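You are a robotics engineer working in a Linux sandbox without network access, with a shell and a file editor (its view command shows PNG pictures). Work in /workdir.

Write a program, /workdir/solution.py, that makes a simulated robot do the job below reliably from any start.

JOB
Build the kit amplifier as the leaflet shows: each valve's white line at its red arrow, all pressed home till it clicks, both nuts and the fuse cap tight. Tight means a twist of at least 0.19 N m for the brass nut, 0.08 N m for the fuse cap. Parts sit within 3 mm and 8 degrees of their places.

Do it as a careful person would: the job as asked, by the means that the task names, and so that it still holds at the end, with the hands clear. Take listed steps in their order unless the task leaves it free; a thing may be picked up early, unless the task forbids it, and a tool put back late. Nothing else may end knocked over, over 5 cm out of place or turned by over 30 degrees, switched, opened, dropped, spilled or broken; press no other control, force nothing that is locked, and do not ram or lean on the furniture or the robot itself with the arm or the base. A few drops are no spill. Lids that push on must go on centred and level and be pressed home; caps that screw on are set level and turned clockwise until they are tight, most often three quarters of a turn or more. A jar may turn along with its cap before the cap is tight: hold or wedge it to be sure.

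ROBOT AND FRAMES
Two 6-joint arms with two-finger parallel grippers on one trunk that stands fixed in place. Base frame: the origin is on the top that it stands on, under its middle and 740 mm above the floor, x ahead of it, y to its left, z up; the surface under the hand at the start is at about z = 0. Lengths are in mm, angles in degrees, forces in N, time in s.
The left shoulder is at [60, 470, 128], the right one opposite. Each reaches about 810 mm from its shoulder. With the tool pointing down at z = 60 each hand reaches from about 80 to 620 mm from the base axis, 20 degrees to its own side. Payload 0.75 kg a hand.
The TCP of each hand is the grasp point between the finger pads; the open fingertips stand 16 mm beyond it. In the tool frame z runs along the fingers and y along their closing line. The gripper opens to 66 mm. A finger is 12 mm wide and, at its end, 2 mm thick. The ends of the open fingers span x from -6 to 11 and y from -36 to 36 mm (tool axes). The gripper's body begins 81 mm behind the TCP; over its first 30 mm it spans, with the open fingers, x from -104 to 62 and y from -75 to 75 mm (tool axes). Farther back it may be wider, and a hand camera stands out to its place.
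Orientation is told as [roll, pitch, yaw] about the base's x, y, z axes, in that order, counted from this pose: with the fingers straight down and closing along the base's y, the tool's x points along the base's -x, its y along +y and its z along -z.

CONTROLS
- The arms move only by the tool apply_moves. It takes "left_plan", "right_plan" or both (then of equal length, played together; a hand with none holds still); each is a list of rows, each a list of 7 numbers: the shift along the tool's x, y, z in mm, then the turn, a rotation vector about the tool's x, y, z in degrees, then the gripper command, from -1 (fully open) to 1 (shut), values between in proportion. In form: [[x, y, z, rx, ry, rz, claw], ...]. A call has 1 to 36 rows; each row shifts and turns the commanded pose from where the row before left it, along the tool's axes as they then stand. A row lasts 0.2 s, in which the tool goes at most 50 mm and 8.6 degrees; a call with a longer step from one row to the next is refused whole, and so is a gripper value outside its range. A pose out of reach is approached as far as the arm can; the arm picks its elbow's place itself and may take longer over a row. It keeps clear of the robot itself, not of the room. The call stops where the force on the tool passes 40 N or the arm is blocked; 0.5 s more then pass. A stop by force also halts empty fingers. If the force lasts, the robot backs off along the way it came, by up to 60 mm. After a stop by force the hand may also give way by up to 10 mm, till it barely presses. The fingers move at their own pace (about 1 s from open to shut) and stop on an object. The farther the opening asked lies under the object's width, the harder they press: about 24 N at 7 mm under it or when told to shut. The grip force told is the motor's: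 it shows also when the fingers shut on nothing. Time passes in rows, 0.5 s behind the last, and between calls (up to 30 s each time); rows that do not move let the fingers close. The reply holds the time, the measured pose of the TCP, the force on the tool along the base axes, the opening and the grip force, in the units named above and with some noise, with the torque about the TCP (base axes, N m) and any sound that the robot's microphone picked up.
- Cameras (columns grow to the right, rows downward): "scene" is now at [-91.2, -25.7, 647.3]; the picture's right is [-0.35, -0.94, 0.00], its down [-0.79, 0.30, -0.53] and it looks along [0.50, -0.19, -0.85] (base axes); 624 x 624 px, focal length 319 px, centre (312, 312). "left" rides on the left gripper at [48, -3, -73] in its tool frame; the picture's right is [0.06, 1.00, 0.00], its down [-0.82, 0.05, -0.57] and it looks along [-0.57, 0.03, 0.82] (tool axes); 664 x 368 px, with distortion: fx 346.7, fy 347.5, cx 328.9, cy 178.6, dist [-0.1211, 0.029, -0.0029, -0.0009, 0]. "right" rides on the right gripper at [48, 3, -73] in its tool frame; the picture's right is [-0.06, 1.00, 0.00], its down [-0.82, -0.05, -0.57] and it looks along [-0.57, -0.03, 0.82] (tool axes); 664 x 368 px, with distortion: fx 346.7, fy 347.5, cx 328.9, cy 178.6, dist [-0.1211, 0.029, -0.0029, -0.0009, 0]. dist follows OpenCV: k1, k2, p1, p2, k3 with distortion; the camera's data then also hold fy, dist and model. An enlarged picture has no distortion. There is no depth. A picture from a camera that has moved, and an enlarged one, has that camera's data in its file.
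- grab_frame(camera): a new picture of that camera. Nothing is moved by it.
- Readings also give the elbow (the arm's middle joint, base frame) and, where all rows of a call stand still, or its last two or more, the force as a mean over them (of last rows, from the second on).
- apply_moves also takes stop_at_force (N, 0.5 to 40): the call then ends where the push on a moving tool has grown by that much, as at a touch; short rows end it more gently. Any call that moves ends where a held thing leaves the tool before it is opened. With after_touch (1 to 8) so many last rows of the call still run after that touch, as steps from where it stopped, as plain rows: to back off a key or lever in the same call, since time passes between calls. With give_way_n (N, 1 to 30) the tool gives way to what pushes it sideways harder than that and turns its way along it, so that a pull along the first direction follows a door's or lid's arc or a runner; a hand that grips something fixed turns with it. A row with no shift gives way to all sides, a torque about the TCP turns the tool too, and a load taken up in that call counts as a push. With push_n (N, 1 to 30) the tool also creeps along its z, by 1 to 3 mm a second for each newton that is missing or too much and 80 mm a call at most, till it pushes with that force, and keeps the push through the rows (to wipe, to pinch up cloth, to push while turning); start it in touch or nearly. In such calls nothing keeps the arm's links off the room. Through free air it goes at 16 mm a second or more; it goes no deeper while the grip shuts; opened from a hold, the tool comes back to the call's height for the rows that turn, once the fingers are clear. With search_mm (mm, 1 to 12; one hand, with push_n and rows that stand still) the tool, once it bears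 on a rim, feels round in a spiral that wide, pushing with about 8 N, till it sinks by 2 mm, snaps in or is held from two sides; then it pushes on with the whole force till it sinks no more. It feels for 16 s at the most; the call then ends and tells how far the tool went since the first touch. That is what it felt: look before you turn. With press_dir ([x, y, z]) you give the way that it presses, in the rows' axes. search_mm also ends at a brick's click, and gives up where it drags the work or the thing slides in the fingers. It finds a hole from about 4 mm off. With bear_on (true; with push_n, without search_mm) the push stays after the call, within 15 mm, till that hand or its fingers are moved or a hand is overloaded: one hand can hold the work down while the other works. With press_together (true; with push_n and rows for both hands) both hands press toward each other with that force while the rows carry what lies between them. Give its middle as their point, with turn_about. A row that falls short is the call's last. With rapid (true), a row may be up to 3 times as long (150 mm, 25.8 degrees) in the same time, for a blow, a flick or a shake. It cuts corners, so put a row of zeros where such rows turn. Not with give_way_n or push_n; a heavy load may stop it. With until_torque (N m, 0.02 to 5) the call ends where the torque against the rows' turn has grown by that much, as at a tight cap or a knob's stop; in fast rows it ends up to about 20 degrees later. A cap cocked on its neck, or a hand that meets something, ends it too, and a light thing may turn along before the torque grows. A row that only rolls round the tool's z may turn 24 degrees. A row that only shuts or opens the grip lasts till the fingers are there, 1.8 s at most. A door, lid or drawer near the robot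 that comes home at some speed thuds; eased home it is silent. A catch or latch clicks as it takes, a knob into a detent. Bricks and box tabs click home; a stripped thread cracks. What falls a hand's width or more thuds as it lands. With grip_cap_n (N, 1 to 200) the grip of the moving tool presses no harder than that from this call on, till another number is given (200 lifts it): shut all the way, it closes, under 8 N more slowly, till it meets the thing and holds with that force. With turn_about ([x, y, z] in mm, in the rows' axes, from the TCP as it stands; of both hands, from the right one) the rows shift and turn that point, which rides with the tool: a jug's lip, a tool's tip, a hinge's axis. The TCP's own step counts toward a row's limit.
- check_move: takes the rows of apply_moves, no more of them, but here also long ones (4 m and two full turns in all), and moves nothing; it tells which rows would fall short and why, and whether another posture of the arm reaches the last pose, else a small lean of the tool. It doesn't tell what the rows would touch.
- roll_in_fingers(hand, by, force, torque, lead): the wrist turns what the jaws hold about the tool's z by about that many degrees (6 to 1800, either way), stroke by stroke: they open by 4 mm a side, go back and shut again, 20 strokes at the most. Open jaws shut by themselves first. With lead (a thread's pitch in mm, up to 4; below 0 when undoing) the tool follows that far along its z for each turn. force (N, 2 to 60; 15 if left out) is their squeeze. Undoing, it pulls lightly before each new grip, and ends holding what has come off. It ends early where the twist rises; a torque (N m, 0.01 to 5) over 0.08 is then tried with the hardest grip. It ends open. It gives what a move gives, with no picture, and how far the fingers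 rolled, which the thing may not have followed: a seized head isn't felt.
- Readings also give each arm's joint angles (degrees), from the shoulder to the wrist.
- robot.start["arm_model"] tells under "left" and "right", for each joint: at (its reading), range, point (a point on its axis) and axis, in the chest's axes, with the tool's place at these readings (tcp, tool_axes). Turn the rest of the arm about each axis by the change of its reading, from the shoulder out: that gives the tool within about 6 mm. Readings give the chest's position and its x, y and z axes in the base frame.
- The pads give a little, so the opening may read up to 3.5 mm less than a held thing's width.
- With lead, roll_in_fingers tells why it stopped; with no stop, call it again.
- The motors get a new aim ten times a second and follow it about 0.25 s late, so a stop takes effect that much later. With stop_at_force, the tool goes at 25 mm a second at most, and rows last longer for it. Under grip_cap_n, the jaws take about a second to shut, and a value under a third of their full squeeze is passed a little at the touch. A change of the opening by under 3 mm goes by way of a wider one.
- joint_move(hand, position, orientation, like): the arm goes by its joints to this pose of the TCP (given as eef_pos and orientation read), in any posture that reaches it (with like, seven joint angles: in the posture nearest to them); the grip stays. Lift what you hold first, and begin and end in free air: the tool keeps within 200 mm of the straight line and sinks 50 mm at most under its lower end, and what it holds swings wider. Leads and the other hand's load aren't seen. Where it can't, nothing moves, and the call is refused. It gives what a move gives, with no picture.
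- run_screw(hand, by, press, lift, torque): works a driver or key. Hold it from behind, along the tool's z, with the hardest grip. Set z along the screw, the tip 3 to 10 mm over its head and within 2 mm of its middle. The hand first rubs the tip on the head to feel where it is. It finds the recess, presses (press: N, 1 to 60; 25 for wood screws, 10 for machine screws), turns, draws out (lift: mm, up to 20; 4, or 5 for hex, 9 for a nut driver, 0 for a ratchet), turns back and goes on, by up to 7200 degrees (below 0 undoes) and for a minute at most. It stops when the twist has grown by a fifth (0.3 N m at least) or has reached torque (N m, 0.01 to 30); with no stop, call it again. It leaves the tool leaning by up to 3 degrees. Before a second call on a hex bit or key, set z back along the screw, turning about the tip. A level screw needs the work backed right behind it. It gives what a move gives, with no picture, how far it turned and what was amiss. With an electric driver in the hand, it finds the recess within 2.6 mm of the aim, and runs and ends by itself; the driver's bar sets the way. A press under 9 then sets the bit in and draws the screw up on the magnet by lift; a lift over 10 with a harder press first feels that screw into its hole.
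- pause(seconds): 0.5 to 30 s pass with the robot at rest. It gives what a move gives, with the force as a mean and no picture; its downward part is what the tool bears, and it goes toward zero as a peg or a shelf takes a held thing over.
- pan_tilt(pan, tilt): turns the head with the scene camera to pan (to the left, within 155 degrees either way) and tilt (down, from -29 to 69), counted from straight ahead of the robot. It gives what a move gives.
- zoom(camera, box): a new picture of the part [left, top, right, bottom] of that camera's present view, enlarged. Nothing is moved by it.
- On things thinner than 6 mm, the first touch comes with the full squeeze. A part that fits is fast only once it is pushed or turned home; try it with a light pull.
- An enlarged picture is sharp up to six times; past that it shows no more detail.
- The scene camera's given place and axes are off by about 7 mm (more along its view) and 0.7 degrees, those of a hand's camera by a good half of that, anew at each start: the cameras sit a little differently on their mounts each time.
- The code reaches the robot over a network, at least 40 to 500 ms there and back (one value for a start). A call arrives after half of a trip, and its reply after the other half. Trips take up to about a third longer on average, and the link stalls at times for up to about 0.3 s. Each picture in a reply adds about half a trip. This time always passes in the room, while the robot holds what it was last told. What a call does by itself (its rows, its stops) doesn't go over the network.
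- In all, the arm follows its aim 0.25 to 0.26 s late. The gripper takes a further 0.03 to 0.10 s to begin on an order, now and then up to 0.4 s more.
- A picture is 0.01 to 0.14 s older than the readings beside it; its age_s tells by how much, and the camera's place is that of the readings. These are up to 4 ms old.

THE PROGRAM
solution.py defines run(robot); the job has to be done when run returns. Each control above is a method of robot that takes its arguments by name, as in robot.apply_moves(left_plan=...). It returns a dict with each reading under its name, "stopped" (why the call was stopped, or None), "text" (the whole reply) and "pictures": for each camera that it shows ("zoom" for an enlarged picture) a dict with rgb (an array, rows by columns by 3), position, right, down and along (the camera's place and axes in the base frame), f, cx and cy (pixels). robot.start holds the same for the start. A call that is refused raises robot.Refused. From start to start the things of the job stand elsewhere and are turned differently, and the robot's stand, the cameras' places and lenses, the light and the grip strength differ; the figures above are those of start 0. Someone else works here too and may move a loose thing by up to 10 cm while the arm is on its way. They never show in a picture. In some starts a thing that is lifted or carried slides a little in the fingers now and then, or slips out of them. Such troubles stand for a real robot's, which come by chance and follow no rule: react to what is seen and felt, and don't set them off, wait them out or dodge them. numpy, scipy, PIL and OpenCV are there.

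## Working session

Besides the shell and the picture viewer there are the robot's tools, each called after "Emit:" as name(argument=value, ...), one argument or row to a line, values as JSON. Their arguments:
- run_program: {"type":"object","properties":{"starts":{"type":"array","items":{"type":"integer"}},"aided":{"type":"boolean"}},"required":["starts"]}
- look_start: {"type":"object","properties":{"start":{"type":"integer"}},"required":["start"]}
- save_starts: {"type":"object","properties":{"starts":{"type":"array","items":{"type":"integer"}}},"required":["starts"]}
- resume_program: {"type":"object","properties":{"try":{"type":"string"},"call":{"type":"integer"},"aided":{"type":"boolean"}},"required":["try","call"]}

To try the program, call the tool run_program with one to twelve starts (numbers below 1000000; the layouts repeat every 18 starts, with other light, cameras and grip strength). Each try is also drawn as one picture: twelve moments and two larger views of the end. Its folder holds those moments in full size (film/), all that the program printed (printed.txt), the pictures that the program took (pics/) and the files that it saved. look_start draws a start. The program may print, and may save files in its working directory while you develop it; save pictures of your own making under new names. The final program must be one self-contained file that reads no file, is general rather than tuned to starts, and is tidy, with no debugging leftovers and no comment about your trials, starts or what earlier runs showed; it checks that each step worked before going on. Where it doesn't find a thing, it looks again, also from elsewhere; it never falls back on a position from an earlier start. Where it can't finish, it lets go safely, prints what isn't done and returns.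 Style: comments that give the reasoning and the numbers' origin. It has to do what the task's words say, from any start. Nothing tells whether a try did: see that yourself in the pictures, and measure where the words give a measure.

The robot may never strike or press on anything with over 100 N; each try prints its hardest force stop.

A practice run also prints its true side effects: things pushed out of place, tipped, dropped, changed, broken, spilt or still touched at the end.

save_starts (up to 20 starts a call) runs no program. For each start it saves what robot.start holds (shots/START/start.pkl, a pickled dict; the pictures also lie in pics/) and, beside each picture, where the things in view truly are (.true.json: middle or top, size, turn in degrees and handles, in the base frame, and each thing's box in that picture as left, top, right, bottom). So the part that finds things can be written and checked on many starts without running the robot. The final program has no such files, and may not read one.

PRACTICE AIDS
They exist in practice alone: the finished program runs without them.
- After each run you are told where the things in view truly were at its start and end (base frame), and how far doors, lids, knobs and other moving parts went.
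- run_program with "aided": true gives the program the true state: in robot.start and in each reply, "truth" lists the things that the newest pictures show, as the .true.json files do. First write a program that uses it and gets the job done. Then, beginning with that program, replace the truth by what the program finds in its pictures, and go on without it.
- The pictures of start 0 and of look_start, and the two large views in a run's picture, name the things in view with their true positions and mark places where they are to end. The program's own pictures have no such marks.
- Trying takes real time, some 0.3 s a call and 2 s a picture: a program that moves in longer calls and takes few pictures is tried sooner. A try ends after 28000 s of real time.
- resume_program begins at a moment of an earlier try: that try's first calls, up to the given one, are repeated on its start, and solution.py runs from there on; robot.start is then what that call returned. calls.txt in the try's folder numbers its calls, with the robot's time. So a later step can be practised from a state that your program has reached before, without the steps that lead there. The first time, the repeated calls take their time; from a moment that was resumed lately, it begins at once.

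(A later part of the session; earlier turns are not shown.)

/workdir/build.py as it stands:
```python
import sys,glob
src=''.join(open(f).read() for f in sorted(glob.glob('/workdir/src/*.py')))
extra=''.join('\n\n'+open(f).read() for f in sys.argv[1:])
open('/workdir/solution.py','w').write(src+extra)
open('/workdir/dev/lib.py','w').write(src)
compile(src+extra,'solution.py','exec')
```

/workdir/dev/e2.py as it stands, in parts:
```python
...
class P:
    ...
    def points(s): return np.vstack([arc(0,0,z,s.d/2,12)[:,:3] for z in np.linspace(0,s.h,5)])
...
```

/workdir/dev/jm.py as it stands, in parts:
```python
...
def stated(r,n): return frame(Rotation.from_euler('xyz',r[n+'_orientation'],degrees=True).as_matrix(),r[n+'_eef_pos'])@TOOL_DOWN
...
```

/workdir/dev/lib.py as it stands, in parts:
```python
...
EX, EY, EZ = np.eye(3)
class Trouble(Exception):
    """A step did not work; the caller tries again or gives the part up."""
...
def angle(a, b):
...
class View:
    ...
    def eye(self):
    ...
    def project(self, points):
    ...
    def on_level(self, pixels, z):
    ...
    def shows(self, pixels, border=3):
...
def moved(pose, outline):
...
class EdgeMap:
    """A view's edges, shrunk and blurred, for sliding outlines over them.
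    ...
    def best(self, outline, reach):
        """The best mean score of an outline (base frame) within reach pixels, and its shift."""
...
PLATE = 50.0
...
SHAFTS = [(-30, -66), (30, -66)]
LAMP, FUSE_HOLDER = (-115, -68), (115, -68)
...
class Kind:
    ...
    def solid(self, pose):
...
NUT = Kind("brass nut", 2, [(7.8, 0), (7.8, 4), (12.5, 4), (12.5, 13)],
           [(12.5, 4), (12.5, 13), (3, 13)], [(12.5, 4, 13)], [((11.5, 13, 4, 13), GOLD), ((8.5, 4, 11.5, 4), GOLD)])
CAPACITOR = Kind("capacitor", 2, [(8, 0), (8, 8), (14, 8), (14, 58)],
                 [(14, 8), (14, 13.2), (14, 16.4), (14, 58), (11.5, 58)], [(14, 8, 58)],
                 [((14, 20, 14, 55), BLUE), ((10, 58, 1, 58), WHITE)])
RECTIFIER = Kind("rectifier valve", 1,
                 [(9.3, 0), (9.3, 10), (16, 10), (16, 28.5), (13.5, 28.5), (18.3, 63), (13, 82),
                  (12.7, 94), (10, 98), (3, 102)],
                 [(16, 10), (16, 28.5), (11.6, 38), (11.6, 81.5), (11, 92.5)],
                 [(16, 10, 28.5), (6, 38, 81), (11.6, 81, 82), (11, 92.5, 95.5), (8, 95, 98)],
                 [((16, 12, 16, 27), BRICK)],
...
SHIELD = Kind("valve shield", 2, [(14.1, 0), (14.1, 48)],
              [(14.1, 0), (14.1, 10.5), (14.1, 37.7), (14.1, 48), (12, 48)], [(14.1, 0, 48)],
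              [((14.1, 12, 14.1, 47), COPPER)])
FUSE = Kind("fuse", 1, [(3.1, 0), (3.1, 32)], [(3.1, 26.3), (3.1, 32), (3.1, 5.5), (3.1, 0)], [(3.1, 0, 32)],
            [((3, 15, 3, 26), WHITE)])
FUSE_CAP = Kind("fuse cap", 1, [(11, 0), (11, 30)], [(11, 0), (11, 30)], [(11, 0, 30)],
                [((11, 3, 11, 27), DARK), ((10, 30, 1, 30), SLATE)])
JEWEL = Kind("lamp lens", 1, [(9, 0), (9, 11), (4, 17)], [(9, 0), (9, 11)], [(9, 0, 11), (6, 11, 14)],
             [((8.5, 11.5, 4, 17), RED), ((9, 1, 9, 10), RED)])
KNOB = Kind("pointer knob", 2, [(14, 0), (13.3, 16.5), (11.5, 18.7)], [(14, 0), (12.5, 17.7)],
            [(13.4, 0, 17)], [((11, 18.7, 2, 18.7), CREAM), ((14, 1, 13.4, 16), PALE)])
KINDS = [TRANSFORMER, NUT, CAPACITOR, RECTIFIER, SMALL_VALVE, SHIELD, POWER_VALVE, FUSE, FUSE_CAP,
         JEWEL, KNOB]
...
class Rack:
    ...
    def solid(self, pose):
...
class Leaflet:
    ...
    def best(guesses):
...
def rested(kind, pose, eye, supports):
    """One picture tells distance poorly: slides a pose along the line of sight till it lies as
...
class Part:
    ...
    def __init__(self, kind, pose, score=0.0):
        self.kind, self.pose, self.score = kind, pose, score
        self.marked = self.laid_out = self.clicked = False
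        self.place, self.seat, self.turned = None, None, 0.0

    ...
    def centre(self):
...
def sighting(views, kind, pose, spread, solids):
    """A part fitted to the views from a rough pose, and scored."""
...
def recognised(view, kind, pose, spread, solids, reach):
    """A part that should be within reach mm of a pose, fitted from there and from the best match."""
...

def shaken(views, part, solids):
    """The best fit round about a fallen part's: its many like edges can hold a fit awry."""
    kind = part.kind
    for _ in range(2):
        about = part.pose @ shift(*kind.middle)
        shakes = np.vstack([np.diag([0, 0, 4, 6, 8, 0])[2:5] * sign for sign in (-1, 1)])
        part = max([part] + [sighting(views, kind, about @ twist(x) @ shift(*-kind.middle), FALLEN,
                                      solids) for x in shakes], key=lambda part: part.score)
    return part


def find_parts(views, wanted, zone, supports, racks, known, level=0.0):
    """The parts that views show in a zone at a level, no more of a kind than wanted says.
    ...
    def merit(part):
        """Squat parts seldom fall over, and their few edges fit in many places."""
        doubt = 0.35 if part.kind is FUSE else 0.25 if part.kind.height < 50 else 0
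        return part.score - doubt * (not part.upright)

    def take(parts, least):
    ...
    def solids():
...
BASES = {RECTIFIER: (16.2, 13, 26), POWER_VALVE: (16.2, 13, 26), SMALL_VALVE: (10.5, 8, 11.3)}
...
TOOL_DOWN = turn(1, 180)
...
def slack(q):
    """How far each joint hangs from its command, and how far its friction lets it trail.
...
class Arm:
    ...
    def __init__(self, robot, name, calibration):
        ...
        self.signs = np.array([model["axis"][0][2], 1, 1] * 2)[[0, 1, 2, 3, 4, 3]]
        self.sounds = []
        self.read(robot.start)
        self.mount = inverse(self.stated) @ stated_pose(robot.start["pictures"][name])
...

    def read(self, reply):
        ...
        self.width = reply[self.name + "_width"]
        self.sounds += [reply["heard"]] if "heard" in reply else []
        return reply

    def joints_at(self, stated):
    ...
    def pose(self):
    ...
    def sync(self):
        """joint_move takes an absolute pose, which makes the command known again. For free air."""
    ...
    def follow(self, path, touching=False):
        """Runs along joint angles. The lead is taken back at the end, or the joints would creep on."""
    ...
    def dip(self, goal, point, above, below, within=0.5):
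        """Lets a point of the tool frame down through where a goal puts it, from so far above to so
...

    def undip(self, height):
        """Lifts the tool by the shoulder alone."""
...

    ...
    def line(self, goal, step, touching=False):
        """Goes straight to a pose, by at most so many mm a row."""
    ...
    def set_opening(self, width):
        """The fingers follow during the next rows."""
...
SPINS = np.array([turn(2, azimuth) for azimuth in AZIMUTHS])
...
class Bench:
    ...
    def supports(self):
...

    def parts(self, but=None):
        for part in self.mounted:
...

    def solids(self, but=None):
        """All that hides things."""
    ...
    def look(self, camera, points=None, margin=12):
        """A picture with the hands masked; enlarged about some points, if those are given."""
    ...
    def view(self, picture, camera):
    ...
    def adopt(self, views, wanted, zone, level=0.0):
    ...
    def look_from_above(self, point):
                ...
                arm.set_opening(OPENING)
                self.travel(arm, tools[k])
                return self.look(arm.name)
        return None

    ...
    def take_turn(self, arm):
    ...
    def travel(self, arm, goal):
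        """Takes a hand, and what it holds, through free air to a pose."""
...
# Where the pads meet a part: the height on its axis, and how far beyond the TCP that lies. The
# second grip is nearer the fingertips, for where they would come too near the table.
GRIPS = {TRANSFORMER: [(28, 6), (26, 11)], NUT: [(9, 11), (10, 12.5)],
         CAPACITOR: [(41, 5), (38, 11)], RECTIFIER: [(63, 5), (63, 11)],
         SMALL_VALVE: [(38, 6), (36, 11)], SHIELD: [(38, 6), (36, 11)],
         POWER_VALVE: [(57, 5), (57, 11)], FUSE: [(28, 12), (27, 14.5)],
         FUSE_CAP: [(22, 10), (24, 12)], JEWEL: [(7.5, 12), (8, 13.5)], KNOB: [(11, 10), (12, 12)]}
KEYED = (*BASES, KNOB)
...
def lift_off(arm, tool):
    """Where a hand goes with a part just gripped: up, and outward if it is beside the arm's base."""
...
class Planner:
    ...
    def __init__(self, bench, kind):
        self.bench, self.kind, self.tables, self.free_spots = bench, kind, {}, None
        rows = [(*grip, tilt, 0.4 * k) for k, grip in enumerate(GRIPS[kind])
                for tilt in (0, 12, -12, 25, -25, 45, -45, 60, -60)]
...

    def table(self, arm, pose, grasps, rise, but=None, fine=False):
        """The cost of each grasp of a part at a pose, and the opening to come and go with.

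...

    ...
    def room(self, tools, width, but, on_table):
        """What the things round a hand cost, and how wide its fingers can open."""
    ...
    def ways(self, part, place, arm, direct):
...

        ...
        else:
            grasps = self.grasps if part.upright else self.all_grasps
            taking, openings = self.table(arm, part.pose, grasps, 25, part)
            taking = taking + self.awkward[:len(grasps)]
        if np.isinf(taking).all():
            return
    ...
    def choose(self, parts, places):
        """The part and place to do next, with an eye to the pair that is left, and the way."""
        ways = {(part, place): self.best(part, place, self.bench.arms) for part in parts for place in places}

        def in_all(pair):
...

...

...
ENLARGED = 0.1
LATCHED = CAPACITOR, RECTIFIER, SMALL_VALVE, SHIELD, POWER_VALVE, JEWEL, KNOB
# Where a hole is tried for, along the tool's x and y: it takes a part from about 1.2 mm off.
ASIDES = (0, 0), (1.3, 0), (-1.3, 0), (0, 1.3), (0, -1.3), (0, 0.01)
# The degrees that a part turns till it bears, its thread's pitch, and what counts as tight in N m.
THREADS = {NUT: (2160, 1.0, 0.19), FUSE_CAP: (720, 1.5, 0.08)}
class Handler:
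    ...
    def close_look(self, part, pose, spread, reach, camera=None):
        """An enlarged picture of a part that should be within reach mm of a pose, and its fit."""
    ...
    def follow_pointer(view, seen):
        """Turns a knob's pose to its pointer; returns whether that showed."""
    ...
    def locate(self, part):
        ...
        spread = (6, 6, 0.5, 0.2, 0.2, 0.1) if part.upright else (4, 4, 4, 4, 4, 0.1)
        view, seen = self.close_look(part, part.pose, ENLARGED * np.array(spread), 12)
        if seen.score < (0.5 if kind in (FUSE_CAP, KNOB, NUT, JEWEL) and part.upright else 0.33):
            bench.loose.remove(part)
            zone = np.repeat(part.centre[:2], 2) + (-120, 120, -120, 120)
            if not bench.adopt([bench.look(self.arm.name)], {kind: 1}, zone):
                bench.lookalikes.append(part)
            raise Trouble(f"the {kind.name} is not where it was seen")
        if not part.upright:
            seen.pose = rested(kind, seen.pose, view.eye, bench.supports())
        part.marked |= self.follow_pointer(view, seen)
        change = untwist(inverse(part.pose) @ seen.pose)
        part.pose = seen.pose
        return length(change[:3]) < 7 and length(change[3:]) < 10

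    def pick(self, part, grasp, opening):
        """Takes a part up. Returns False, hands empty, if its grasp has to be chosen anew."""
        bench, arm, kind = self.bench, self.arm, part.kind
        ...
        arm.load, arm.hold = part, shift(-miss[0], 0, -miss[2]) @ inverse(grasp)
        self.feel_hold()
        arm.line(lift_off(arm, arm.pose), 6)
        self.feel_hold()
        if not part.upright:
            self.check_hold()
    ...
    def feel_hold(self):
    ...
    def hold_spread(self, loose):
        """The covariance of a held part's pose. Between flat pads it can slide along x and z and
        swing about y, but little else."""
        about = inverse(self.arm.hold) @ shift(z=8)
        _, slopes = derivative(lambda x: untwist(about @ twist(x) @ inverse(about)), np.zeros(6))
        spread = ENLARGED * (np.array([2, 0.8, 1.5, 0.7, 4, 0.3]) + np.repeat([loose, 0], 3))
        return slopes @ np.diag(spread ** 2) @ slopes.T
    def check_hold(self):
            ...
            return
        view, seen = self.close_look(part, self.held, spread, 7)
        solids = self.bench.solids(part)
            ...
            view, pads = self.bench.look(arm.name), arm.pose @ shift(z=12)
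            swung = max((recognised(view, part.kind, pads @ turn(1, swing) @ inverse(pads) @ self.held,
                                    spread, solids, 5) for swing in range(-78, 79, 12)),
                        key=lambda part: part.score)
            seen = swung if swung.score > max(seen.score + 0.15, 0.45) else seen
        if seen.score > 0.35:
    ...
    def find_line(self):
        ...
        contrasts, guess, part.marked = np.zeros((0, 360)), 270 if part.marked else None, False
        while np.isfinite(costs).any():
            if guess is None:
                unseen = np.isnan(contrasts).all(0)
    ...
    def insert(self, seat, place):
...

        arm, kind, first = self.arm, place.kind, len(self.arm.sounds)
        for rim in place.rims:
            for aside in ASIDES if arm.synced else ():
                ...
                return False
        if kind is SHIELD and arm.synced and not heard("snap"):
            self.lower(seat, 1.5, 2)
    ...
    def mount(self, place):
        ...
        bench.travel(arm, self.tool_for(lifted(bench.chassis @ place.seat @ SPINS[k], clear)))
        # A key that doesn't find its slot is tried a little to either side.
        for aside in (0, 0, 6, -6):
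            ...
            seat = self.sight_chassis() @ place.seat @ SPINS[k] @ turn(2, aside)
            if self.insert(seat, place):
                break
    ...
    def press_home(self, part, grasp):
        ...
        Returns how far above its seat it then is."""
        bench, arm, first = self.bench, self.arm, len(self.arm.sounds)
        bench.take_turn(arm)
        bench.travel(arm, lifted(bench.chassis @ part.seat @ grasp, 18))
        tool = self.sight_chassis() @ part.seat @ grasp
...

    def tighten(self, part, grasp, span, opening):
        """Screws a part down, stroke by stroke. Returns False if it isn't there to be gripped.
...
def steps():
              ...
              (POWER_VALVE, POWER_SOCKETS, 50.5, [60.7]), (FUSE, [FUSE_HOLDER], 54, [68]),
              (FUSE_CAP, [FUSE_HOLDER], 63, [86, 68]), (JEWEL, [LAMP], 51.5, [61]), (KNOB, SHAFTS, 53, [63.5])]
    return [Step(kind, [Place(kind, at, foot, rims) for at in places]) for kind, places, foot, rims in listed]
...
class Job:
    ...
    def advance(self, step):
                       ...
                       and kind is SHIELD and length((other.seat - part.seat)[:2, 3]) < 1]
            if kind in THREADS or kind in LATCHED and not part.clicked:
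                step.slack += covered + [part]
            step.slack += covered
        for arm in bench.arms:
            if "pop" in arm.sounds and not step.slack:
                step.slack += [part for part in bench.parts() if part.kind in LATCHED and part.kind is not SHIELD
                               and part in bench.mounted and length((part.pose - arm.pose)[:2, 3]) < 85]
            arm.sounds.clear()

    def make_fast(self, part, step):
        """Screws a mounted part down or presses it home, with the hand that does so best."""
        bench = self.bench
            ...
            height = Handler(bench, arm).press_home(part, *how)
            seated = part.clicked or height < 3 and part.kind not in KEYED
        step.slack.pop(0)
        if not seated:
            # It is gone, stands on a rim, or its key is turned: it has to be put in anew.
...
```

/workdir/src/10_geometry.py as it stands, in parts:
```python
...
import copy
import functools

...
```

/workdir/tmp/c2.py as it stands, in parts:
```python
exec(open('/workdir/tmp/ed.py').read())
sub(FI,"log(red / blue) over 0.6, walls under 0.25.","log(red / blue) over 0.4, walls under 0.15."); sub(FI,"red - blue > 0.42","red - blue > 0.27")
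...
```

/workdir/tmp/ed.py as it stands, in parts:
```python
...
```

View /workdir/tmp/v.png

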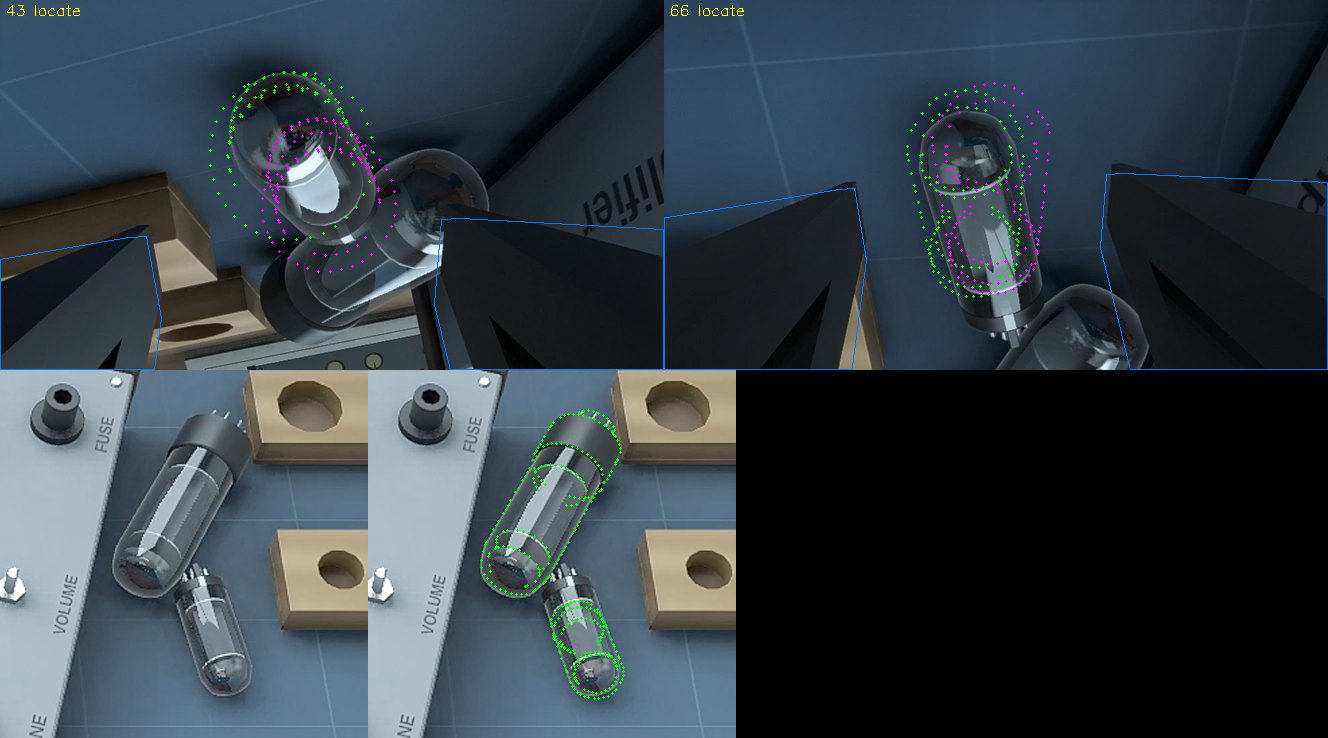

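```bash
cd /workdir && cp -r src tmp/src_ctx9 && python3 - <<'E'
exec(open('/workdir/tmp/ed.py').read())
# finder: propped parts
sub(FI,'''        """Squat parts seldom fall over, and their few edges fit in many places."""
        doubt = 0.35 if part.kind is FUSE else 0.25 if part.kind.height < 50 else 0
        return part.score - doubt * (not part.upright)
''','''        """Squat parts seldom fall over, and their few edges fit in many places. A part that
        neither stands nor lies needs something to lean on."""
        kind = part.kind
        doubt = 0.35 if kind is FUSE else 0.25 if kind.height < 50 else 0
        if 12 < abs(lean(part.pose) - 90) < 78:
            middle = put(part.pose, kind.points[abs(kind.points[:, 2] / kind.height - 0.6) < 0.3])
            doubt += 0.15 * (min(solid.gap(middle).min() for solid in solids()) > 4)
        return part.score - doubt * (not part.upright)
''')
sub(FI,'''def shaken(views, part, solids):''','''def regripped(view, kind, pose, pads, spread, solids):
    """Fits of a held part that has slid down, or tipped about the pads' x or y, each with what it
    has to score more than an unmoved fit to be believed."""
    scale, tall, hold = view.scale(put(pose, kind.middle)), kind.height > 40, inverse(pads) @ pose
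    edges, guesses = EdgeMap(view, 0.8 * scale), []
    for slide, swing, roll in itertools.product(range(-3, 19, 3), range(-12, 13, 3 if tall else 12),
                                                (-4, 0, 4) if tall else (0,)):
        guess = lifted(pads, -slide) @ turn(1, swing) @ turn(0, roll) @ hold
        outline, middle = moved(guess, kind.outline(put(inverse(guess), view.eye))), put(guess, kind.middle)
        outline = outline[view.shows(view.project(outline[:, :3]))]
        if len(outline) > 10:
            score, offset = edges.best(outline, 2 * scale)
            aside = view.on_level(view.project(middle) + offset, middle[2]) - middle
            doubt = 0.003 * (abs(slide) + abs(swing) + abs(roll))
            guesses.append((score - doubt, doubt, shift(*aside) @ guess))
    return [(sighting([view], kind, guess, spread, solids), doubt)
            for _, doubt, guess in sorted(guesses, key=lambda entry: -entry[0])[:8]]


def shaken(views, part, solids):''')
E
head -22 src/10_geometry.py; sed -i 's/^import functools/import functools\nimport itertools/' src/10_geometry.py; python3 build.py
cat > tmp/h4.py <<'E'
import sys; sys.path[:0]=['/workdir/tmp']
from h2 import *
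R=[]; rng=np.random.default_rng(0)
def options(v,k,tool,guess):
    sp=spread_of(inverse(tool)@guess,[2,.8,1.5,3,4,.3])
    u=sighting([v],k,guess,sp,[]); s=recognised(v,k,guess,sp,[],7)
    return [(f.pose,f.score,d) for f,d in [(u,0),(s,length(s.centre-u.centre))]+regripped(v,k,guess,tool@shift(z=8),sp,[])]
for i,q in enumerate(Q):
    k=KINDS[q['kind']]
    if k is FUSE or lean(q['guess'])>30 or i%2!=int(sys.argv[1]): continue
    v=pview(q); tool=q['tool'][q['cam']][0]; pads=tool@shift(z=8)
    O=options(v,k,tool,q['guess']); R.append((i,None,O))
    good=O[0][1]>0.5 and (q['true'] is None or length(q['true'][0]-put(O[0][0],k.middle))<2.5 and q['true'][1]<=2)
    if good:
        for s,a in ((rng.uniform(4,15 if k.height>40 else 7),0),(0,rng.choice([-1,1])*rng.uniform(5,12))):
            g=lifted(pads,s)@turn(1,a)@inverse(pads)@O[0][0]
            R.append((i,(s,a,O[0][0]),options(v,k,tool,g)))
pickle.dump(R,open('/workdir/tmp/h4_%s.pkl'%sys.argv[1],'wb'))
E
(python3 tmp/h4.py 0 & python3 tmp/h4.py 1; wait)
cat > tmp/h5.py <<'E'
import sys; sys.path[:0]=['/workdir/tmp']
from h2 import *
R=pickle.load(open('/workdir/tmp/h4_0.pkl','rb'))+pickle.load(open('/workdir/tmp/h4_1.pkl','rb'))
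def pick(O,base,lo,sh,kd):
    u=O[0][1]; b=base*np.clip((u-0.25)/0.3,lo,1)
    return max(range(len(O)),key=lambda j:O[j][1]-(0 if j==0 else sh*O[1][2] if j==1 else b+kd*O[j][2]))
for par in [(9,1,.025,1),(.16,1,.025,1),(.16,.3,.025,1),(.12,1,.025,1),(.12,.5,.025,1),(.12,.5,.04,1),(.08,1,.025,1),(.08,1,.04,1),(.08,1,.025,2),(.05,1,.04,2),(.1,1,.03,1)]:
    real=[];sl=[];sw=[]
    for i,sim,O in R:
        q=Q[i]; k=KINDS[q['kind']]; p=O[pick(O,*par)][0]
        if sim is None:
            if q['true'] and q['true'][1]<20:
                d=q['true'][0]-put(p,k.middle); real.append((length(d[:2])+abs(lean(p)-q['true'][1])*k.height/2*0.0175,abs(d[2])))
        else: (sl if sim[0] else sw).append(np.abs(foot_err(k,p,sim[2])))
    f=lambda a:'lat>2.5 %2d >4 %2d ax>4 %2d /%d'%((np.array(a)[:,0]>2.5).sum(),(np.array(a)[:,0]>4).sum(),(np.array(a)[:,1]>4).sum(),len(a))
    print(par,'| real',f(real),'| slide',f(sl),'| swing',f(sw))
E
python3 tmp/h5.py
```

```text
"""Builds the kit amplifier in the order of its leaflet."""
import copy
import functools

import cv2
import numpy as np
from scipy.spatial.transform import Rotation

cv2.setNumThreads(1)

# Lengths are in mm and angles in degrees. A pose is a 4 x 4 matrix; a twist is a shift and a
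# rotation vector, six numbers in all.

EX, EY, EZ = np.eye(3)


class Trouble(Exception):
    """A step did not work; the caller tries again or gives the part up."""


def frame(axes=None, at=(0, 0, 0)):
    pose = np.eye(4)
(9, 1, 0.025, 1) | real lat>2.5 26 >4 12 ax>4  6 /130 | slide lat>2.5 49 >4 29 ax>4 99 /104 | swing lat>2.5 60 >4 38 ax>4  0 /104
(0.16, 1, 0.025, 1) | real lat>2.5 22 >4 10 ax>4  5 /130 | slide lat>2.5 11 >4  6 ax>4 27 /104 | swing lat>2.5 36 >4 23 ax>4  0 /104
(0.16, 0.3, 0.025, 1) | real lat>2.5 22 >4 11 ax>4  4 /130 | slide lat>2.5  8 >4  7 ax>4 15 /104 | swing lat>2.5 33 >4 22 ax>4  0 /104
(0.12, 1, 0.025, 1) | real lat>2.5 20 >4 10 ax>4  4 /130 | slide lat>2.5  8 >4  7 ax>4 15 /104 | swing lat>2.5 26 >4 20 ax>4  0 /104
(0.12, 0.5, 0.025, 1) | real lat>2.5 19 >4  8 ax>4  1 /130 | slide lat>2.5  8 >4  7 ax>4 15 /104 | swing lat>2.5 21 >4 16 ax>4  1 /104
(0.12, 0.5, 0.04, 1) | real lat>2.5 19 >4  8 ax>4  1 /130 | slide lat>2.5  8 >4  7 ax>4 15 /104 | swing lat>2.5 19 >4 15 ax>4  1 /104
(0.08, 1, 0.025, 1) | real lat>2.5 19 >4  7 ax>4  1 /130 | slide lat>2.5  8 >4  7 ax>4 14 /104 | swing lat>2.5 21 >4 16 ax>4  1 /104
(0.08, 1, 0.04, 1) | real lat>2.5 20 >4  7 ax>4  2 /130 | slide lat>2.5  8 >4  7 ax>4 14 /104 | swing lat>2.5 18 >4 14 ax>4  1 /104
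(0.08, 1, 0.025, 2) | real lat>2.5 20 >4 10 ax>4  5 /130 | slide lat>2.5  3 >4  2 ax>4 12 /104 | swing lat>2.5 24 >4 19 ax>4  1 /104
(0.05, 1, 0.04, 2) | real lat>2.5 20 >4  9 ax>4  5 /130 | slide lat>2.5  3 >4  2 ax>4 10 /104 | swing lat>2.5 20 >4 17 ax>4  2 /104
(0.1, 1, 0.03, 1) | real lat>2.5 20 >4 10 ax>4  5 /130 | slide lat>2.5  8 >4  7 ax>4 15 /104 | swing lat>2.5 21 >4 16 ax>4  0 /104
```

```bash
cd /workdir && python3 - <<'E'
exec(open('/workdir/tmp/ed.py').read())
sub(FI,"doubt = 0.003 * (abs(slide) + abs(swing) + abs(roll))","doubt = 0.08 + 0.004 * (abs(slide) + abs(swing) + abs(roll))")
sub(FI,"self.marked = self.laid_out = self.clicked = False","self.marked = self.laid_out = self.clicked = self.reseated = False")
# arm
sub(A,"        self.sounds = []\n","        # All that was heard, and where the hand was when a latch gave way.\n        self.sounds, self.pops = [], []\n")
sub(A,'''        self.sounds += [reply["heard"]] if "heard" in reply else []
''','''        self.sounds += [reply["heard"]] if "heard" in reply else []
        self.pops += [self.stated[:3, 3]] * (reply.get("heard") == "pop")
''')
sub(A,'''    def undip(self, height):''','''    def nudge_down(self, below):
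        """Asks the shoulder for half a degree (3 to 5 N) more than a dip that fell short by so much."""
        down = np.degrees(below / length((self.pose[:3, 3] - self.shoulder)[:2])) + 0.5
        self.follow([self.q + share * down * np.eye(6)[1] for share in (0.6, 0.8, 1)], touching=True)

    def undip(self, height):''')
# handling
sub(H,'''# Where a hole is tried for, along the tool's x and y: it takes a part from about 1.2 mm off.
ASIDES = (0, 0), (1.3, 0), (-1.3, 0), (0, 1.3), (0, -1.3), (0, 0.01)''','''# Where a hole is tried for, along the tool's x and y. It takes a part from about 1.4 mm off, and
# a part's foot is least well known along x, the way it can swing between the pads.
ASIDES = (0, 0), (1.6, 0), (-1.6, 0), (0, 1.5), (0, -1.5), (3.6, 0), (-3.6, 0)''')
span(H,"        view, seen = self.close_look(part, part.pose, ENLARGED * np.array(spread), 12)","        part.marked |= self.follow_pointer(view, seen)\n        change",
'''        view, seen = self.close_look(part, part.pose, ENLARGED * np.array(spread), 12)
        if not part.upright:
            seen.pose = rested(kind, seen.pose, view.eye, bench.supports())
        if not part.upright and seen.score < 0.52:
            # From afar a fallen part may have been taken for lying otherwise.
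            zone = np.repeat(part.centre[:2], 2) + (-50, 50, -50, 50)
            others = find_parts([bench.look(self.arm.name)], {kind: 1}, zone, bench.supports(),
                                bench.racks, bench.parts(part), bench.level(part.centre))
            seen = max([seen, *others], key=lambda other: other.score)
        if seen.score < (0.5 if kind in (FUSE_CAP, KNOB, NUT, JEWEL) and part.upright else 0.36):
            bench.loose.remove(part)
            zone = np.repeat(part.centre[:2], 2) + (-120, 120, -120, 120)
            if not bench.adopt([bench.look(self.arm.name)], {kind: 1}, zone):
                bench.lookalikes.append(part)
            raise Trouble(f"the {kind.name} is not where it was seen")
''')
sub(H,'''        arm.line(lift_off(arm, arm.pose), 6)
        self.feel_hold()
''','''        pops = list(arm.pops)
        arm.line(lift_off(arm, arm.pose), 6)
        # A part that is taken out of a socket pops, as it should.
        arm.pops = pops
        self.feel_hold()
''')
sub(H,"np.array([2, 0.8, 1.5, 0.7, 4, 0.3])","np.array([2, 0.8, 1.5, 3, 4, 0.3])")
sub(H,'''Between flat pads it can slide along x and z and
        swing about y, but little else."""''','''Between the soft pads it can slide along x and z
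        and tip about x and y."""''')
span(H,"        view, seen = self.close_look(part, self.held, spread, 7)","            swung = max(",
'''        view, shifted = self.close_look(part, self.held, spread, 7)
        solids, pads = self.bench.solids(part), arm.pose @ shift(z=10)
        unmoved = sighting([view], part.kind, self.held, spread, solids)
        seen, _ = max([(unmoved, 0), (shifted, 0.03 * length(shifted.centre - unmoved.centre)),
                       *regripped(view, part.kind, self.held, pads, spread, solids)],
                      key=lambda fit: fit[0].score - fit[1])
        if seen.score < 0.44:
            view = self.bench.look(arm.name)
''')
sub(H,"swung.score > max(seen.score + 0.15, 0.45)","swung.score > max(seen.score + 0.08, 0.45)")
sub(H,'''        while np.isfinite(costs).any():
            if guess is None:''','''        trusted = False
        while np.isfinite(costs).any() and angle(arm.hold[:3, 2], -EZ) < 65:
            if guess is None:''')
sub(H,'''            self.feel_hold()
            view, seen = self.close_look(part, self.held, self.hold_spread(2), 8, "scene")
            if seen.score > 0.25:
''','''            self.feel_hold() if trusted else self.check_hold()
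            view, seen = self.close_look(part, self.held, self.hold_spread(2), 8, "scene")
            trusted = seen.score > 0.33 and length((seen.pose - self.held)[:3, 3]) < 5
            if seen.score > 0.25:
''')
sub(H,"            self.feel_hold() if trusted else self.check_hold()\n","            if not trusted:\n                self.check_hold()\n            self.feel_hold()\n")
span(H,"        arm, kind, first = self.arm, place.kind, len(self.arm.sounds)\n        for rim","        if kind is SHIELD and arm.synced",
'''        def past(rim):
            return height() < rim - 2.5 or heard("snap")

        arm, kind, first = self.arm, place.kind, len(self.arm.sounds)
        for rim in place.rims:
            for aside in ASIDES if arm.synced else ():
                aim = shift(*aside[0] * arm.pose[:2, 0] + aside[1] * arm.pose[:2, 1]) @ seat
                self.dip(lifted(aim, rim), 4.5)
                if arm.synced and not past(rim):
                    arm.nudge_down(min(height() - rim, 0) + 4.5)
                if past(rim) or not arm.synced:
                    seat = aim
                    break
                if height() > rim + 2:
                    # It bears on the rim sooner than it should, so it hangs lower in the fingers.
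                    arm.hold = inverse(arm.pose) @ lifted(self.held, rim - height())
                arm.undip(3)
            else:
                if arm.synced:
                    self.dip(lifted(seat, rim), 3)
            if not past(rim) and not feel_in() and not past(rim):
                return False
''')
span(H,"        # A key that doesn't find its slot","            if self.insert(seat, place):",
'''        for _ in range(2):
            self.check_hold()
            if angle(arm.hold[:3, 2], planned[:3, 2]) > 14:
                raise Trouble(f"the {kind.name} has swung in the fingers")
            seat = self.sight_chassis() @ place.seat @ SPINS[k]
''')
sub(H,'''        bench.loose.remove(part)
        if seen.score < 0.3 and not part.clicked:''','''        if (part.kind in (CAPACITOR, *BASES) and seen.score > 0.45 and not part.reseated
                and length((seen.centre - put(bench.chassis @ place.seat, part.kind.middle))[:2]) > 1.9):
            # A latch also takes a tall part that leans, with its middle near the 3 mm allowed.
            part.pose, part.reseated = seen.pose, True
            raise Trouble(f"the {part.kind.name} stands askew")
        bench.loose.remove(part)
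        if seen.score < 0.3 and not part.clicked:''')
span(H,"        bench, arm, first = self.bench, self.arm, len(self.arm.sounds)\n        bench.take_turn(arm)\n        bench.travel(arm, lifted(bench.chassis @ part.seat @ grasp, 18))","    def tighten(",
'''        bench, arm, pops = self.bench, self.arm, list(self.arm.pops)
        bench.take_turn(arm)
        bench.travel(arm, lifted(bench.chassis @ part.seat @ grasp, 18))
        tool = self.sight_chassis() @ part.seat @ grasp
        arm.set_opening(24.5 if part.kind is SHIELD else 0)
        # The least drag at the top can lever a part out of its latch: hence the shoulder alone.
        # If it pops all the same, the next push takes it in again.
        for depth in (6, 6, 8, 8, 11):
            first = len(arm.sounds)
            arm.sync()
            height = arm.dip(tool, 16 * EZ, 13, depth)
            arm.undip(16)
            sounds = [sound for sound in arm.sounds[first:] if sound in ("snap", "pop")]
            part.clicked = sounds[-1] == "snap" if sounds else part.clicked
            if part.clicked:
                arm.pops = pops
                break
        return height

''')
# job
sub(J,"(JEWEL, [LAMP], 51.5, [61]), (KNOB, SHAFTS, 53, [63.5])]","(JEWEL, [LAMP], 51.5, [59.7]), (KNOB, SHAFTS, 53, [64.3])]")
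span(J,"            if kind in THREADS or kind in LATCHED and not part.clicked:","    def make_fast",
'''            if kind in THREADS or kind in LATCHED and not part.clicked:
                step.slack += covered + [part]
            step.slack += covered
        for arm in bench.arms if not step.slack else ():
            # What has popped isn't told, so all that stood near is pressed, the shields first.
            near = [part for part in bench.parts() if part in bench.mounted and part.kind in LATCHED
                    and any(length((part.centre - at)[:2]) < 70 for at in arm.pops)]
            step.slack += sorted(near, key=lambda part: part.kind is not SHIELD)
            arm.pops = []

''')
sub(J,"seated = part.clicked or height < 3 and part.kind not in KEYED","seated = part.clicked or height < 3 and (part.kind not in KEYED or part.kind is not step.kind)")
sub(J,'''        step.slack.pop(0)
        if not seated:''','''        if not seated and part.kind is not step.kind:
            raise Trouble(f"the {part.kind.name} has come out")
        step.slack.pop(0)
        if not seated:''')
# plan
sub(PL,"RECTIFIER: [(63, 5), (63, 11)],","RECTIFIER: [(88, 11), (63, 11)],")
sub(PL,'''# second grip is nearer the fingertips, for where they would come too near the table.''','''# second grip is for where the first has no room. The rectifier rolls on its bulge, so it is
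# taken by its straight top.''')
span(PL,"        rows = [(*grip, tilt, 0.4 * k)","    def table(",
'''        rows = [(*grip, tilt, 0, (0.4 + 1.6 * (kind is RECTIFIER)) * k) for k, grip in enumerate(GRIPS[kind])
                for tilt in (0, 12, -12, 25, -25, 45, -45, 60, -60)]
        self.usual = len(rows)
        # A fallen part, or one close by an arm's base, may leave room only for the very
        # fingertips, at one of its ends or with the edge of the pads.
        rows += [(share * kind.height, 13.5, tilt, 0, 1 + 4 * abs(share - 0.55))
                 for share in (0.25, 0.42, 0.6, 0.85) for tilt in (45, -45, 60, -60, 75, -75, 90, -90)]
        rows += [(height, 12, tilt, aside, 2.5) for height in (GRIPS[kind][1][0], 0.45 * kind.height)
                 for tilt in (12, -12, 25, -25) for aside in (-3.5, 3.5)]
        self.all_grasps = SPINS @ np.array([shift(z=height) @ turn(1, tilt) @ TOOL_DOWN @ shift(aside, 0, -depth)
                                            for height, depth, tilt, aside, _ in rows])[:, None]
        self.grasps, self.awkward = self.all_grasps[:self.usual], np.array(rows)[:, 4:]
        # Held level, a part swings about pads that are far from its middle.
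        self.overhang = abs(np.array(rows)[:, :1] - kind.height / 2) / 20

''')
sub(PL,'''            grasps = self.grasps if part.upright else self.all_grasps
            taking, openings = self.table(arm, part.pose, grasps, 25, part)
            taking = taking + self.awkward[:len(grasps)]
''','''            at_ease = part.upright and length((part.centre - arm.shoulder)[:2]) > 150
            grasps = self.grasps if at_ease else self.all_grasps
            taking, openings = self.table(arm, part.pose, grasps, 25, part)
            taking = taking + (self.awkward + self.overhang * (not part.upright))[:len(grasps)]
''')
sub(PL,'''        ways = {(part, place): self.best(part, place, self.bench.arms) for part in parts for place in places}
''','''        def vacant(place, part):
            at = put(self.bench.chassis, place.seat[:3, 3])
            return all(length((other.centre - at)[:2]) > 30 for other in parts if other is not part)

        ways = {(part, place): self.best(part, place, self.bench.arms) if vacant(place, part) else (np.inf,)
                for part in parts for place in places}
''')
# bench
sub(B,'''    def parts(self, but=None):''','''    def level(self, point):
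        """The height of what a part there lies on: the chassis or the table."""
        return PLATE * (abs(put(inverse(self.chassis), point)[:2]) < (150, 95)).all()

    def parts(self, but=None):''')
sub(B,'''                self.travel(arm, tools[k])
                return self.look(arm.name)
''','''                with contextlib.suppress(Trouble):
                    self.travel(arm, tools[k])
                    return self.look(arm.name)
''')
sub(G,"import copy\n","import contextlib\nimport copy\n")
E
grep -n "PLATE =" src/*.py; python3 build.py; cat tmp/p1.py | head -50; ls tmp/*.py | tr '\n' ' '
```

```text
src/30_chassis.py:8:PLATE = 50.0
import sys; sys.path[:0]=['dev','tmp']
from data import *
np.set_printoptions(precision=0)
F=pickle.load(open('tmp/furn.pkl','rb'))
class R: start=pickle.load(open('shots/0/start.pkl','rb'))
Arm.permits=lambda a,*p: True
def mkbench(n):
    S,v,ov=views_of(n); b=Bench(R); b.calibration.free_chassis(S['chassis']); b.mosaic=v; b.overview=ov; b.racks=list(zip(RACKS,F[n]['R'])); b.leaflets=F[n]['L']
    b.loose=[Part(KINDS[k_],p,s) for k_,p,s in pickle.load(open('tmp/parts%d.pkl'%n,'rb'))]
    if n==29: [p for p in b.loose if p.kind is FUSE_CAP][0].pose=shift(135,-575)
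    b.wall=min([table_end(ov)+4]+[p.centre[1]-75 for p in b.loose]); b.adopt=lambda *a: None; L=list(b.loose); b.map_parts(); b.loose=L
    for a in b.arms: a.q=a.solve(b.home(a)); a.width=66
    return b
def goto(b,a,T):
    pts=[BODY_POINTS,finger_points(a.width)]+([put(a.hold,a.load.kind.points)] if a.load else [])
    try: a.q=route(a,T,b.obstacles(a.load),np.vstack(pts),b.wall)[-1]
    except Trouble as e: a.q=a.solve(T) if a.solve(T) is not None else a.q; return '!'+str(e)
    return ''
tl=lambda T: round(angle(T[:3,2],-EZ))
if __name__=='__main__':
  rng=np.random.default_rng(0)
  for n in map(int,sys.argv[1:]):
    b=mkbench(n); t0=time.time(); out=[]; relays=0
    for kind,places in [(s.kind,s.places) for s in steps()]:
        while places:
            pl=Planner(b,kind); parts=[p for p in b.loose if p.kind is kind]
            part,place,way=pl.choose(parts,places); places.remove(place); txt=''; tot=way[0]
            for hop in range(5):
                if np.isinf(way[0]): txt+=' STUCK'; break
                _,a,G,op,_=way; T=part.pose@G
                for o in b.arms:
                    if o is not a and length(o.pose[:3,3]-b.home(o)[:3,3])>60: txt+=goto(b,o,b.home(o))
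                a.width=op; txt+=goto(b,a,backed(T,standoff(kind,G)))+' %s^%d/%d'%(a.name[0],tl(T),(op-girth(kind,G))/2)
                if kind in KEYED and not part.marked: y=turn(2,rng.uniform(0,360)); part.pose=part.pose@y; G=inverse(y)@G; part.marked=True
                a.load,a.hold,a.width=part,inverse(G),girth(kind,G); a.q=a.reach(lifted(T,25)); pl=Planner(b,kind); way=pl.best(part,place,[a])
                if np.isinf(way[0]): txt+=' STUCK2'; a.load=None; break
                spot=way[4]
                if spot is None:
                    c=pl.at_place(a,place,(SPINS@G)[None],part)[0][0]; k=0 if kind in KEYED else c.argmin(); T=b.chassis@place.seat@SPINS[k]@G
                    txt+=goto(b,a,lifted(T,place.rims[0]+10))+' in %d c%.1f'%(tl(T),c[k]); a.load=None; a.q=a.reach(backed(T,standoff(kind,G))); break
                T=spot@G; txt+=goto(b,a,lifted(T,15))+' v%d@%d,%d'%(tl(T),*spot[:2,3]); part.pose=spot; part.laid_out=not part.upright; a.load=None; a.q=a.reach(backed(T,standoff(kind,G))); relays+=1
                way=Planner(b,kind).best(part,place,b.arms)
            b.loose.remove(part); part.seat=place.seat; b.mounted.append(part)
            if tot>7 or '!' in txt or 'STUCK' in txt or hop>1: out.append('%s %.0f:%s'%(kind.name,tot,txt))
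    print(n,'%.0fs'%(time.time()-t0),'relays',relays,' | '.join(out),flush=True)
tmp/c1.py tmp/c2.py tmp/c3.py tmp/ed.py tmp/f1.py tmp/f2.py tmp/g1.py tmp/g2.py tmp/g3.py tmp/g4.py tmp/g5.py tmp/g6.py tmp/h1.py tmp/h2.py tmp/h3.py tmp/h4.py tmp/h5.py tmp/k.py tmp/k1.py tmp/k2.py tmp/k2b.py tmp/k3.py tmp/k4.py tmp/k5.py tmp/k6.py tmp/k7.py tmp/k8.py tmp/k9.py tmp/l1.py tmp/l2.py tmp/m.py tmp/n.py tmp/o.py tmp/p1.py tmp/p2.py tmp/p3.py tmp/prof.py tmp/q.py tmp/r.py tmp/r1.py tmp/r2.py tmp/r3.py tmp/s1.py tmp/s2.py tmp/v2.py tmp/w1.py tmp/w2.py 
```

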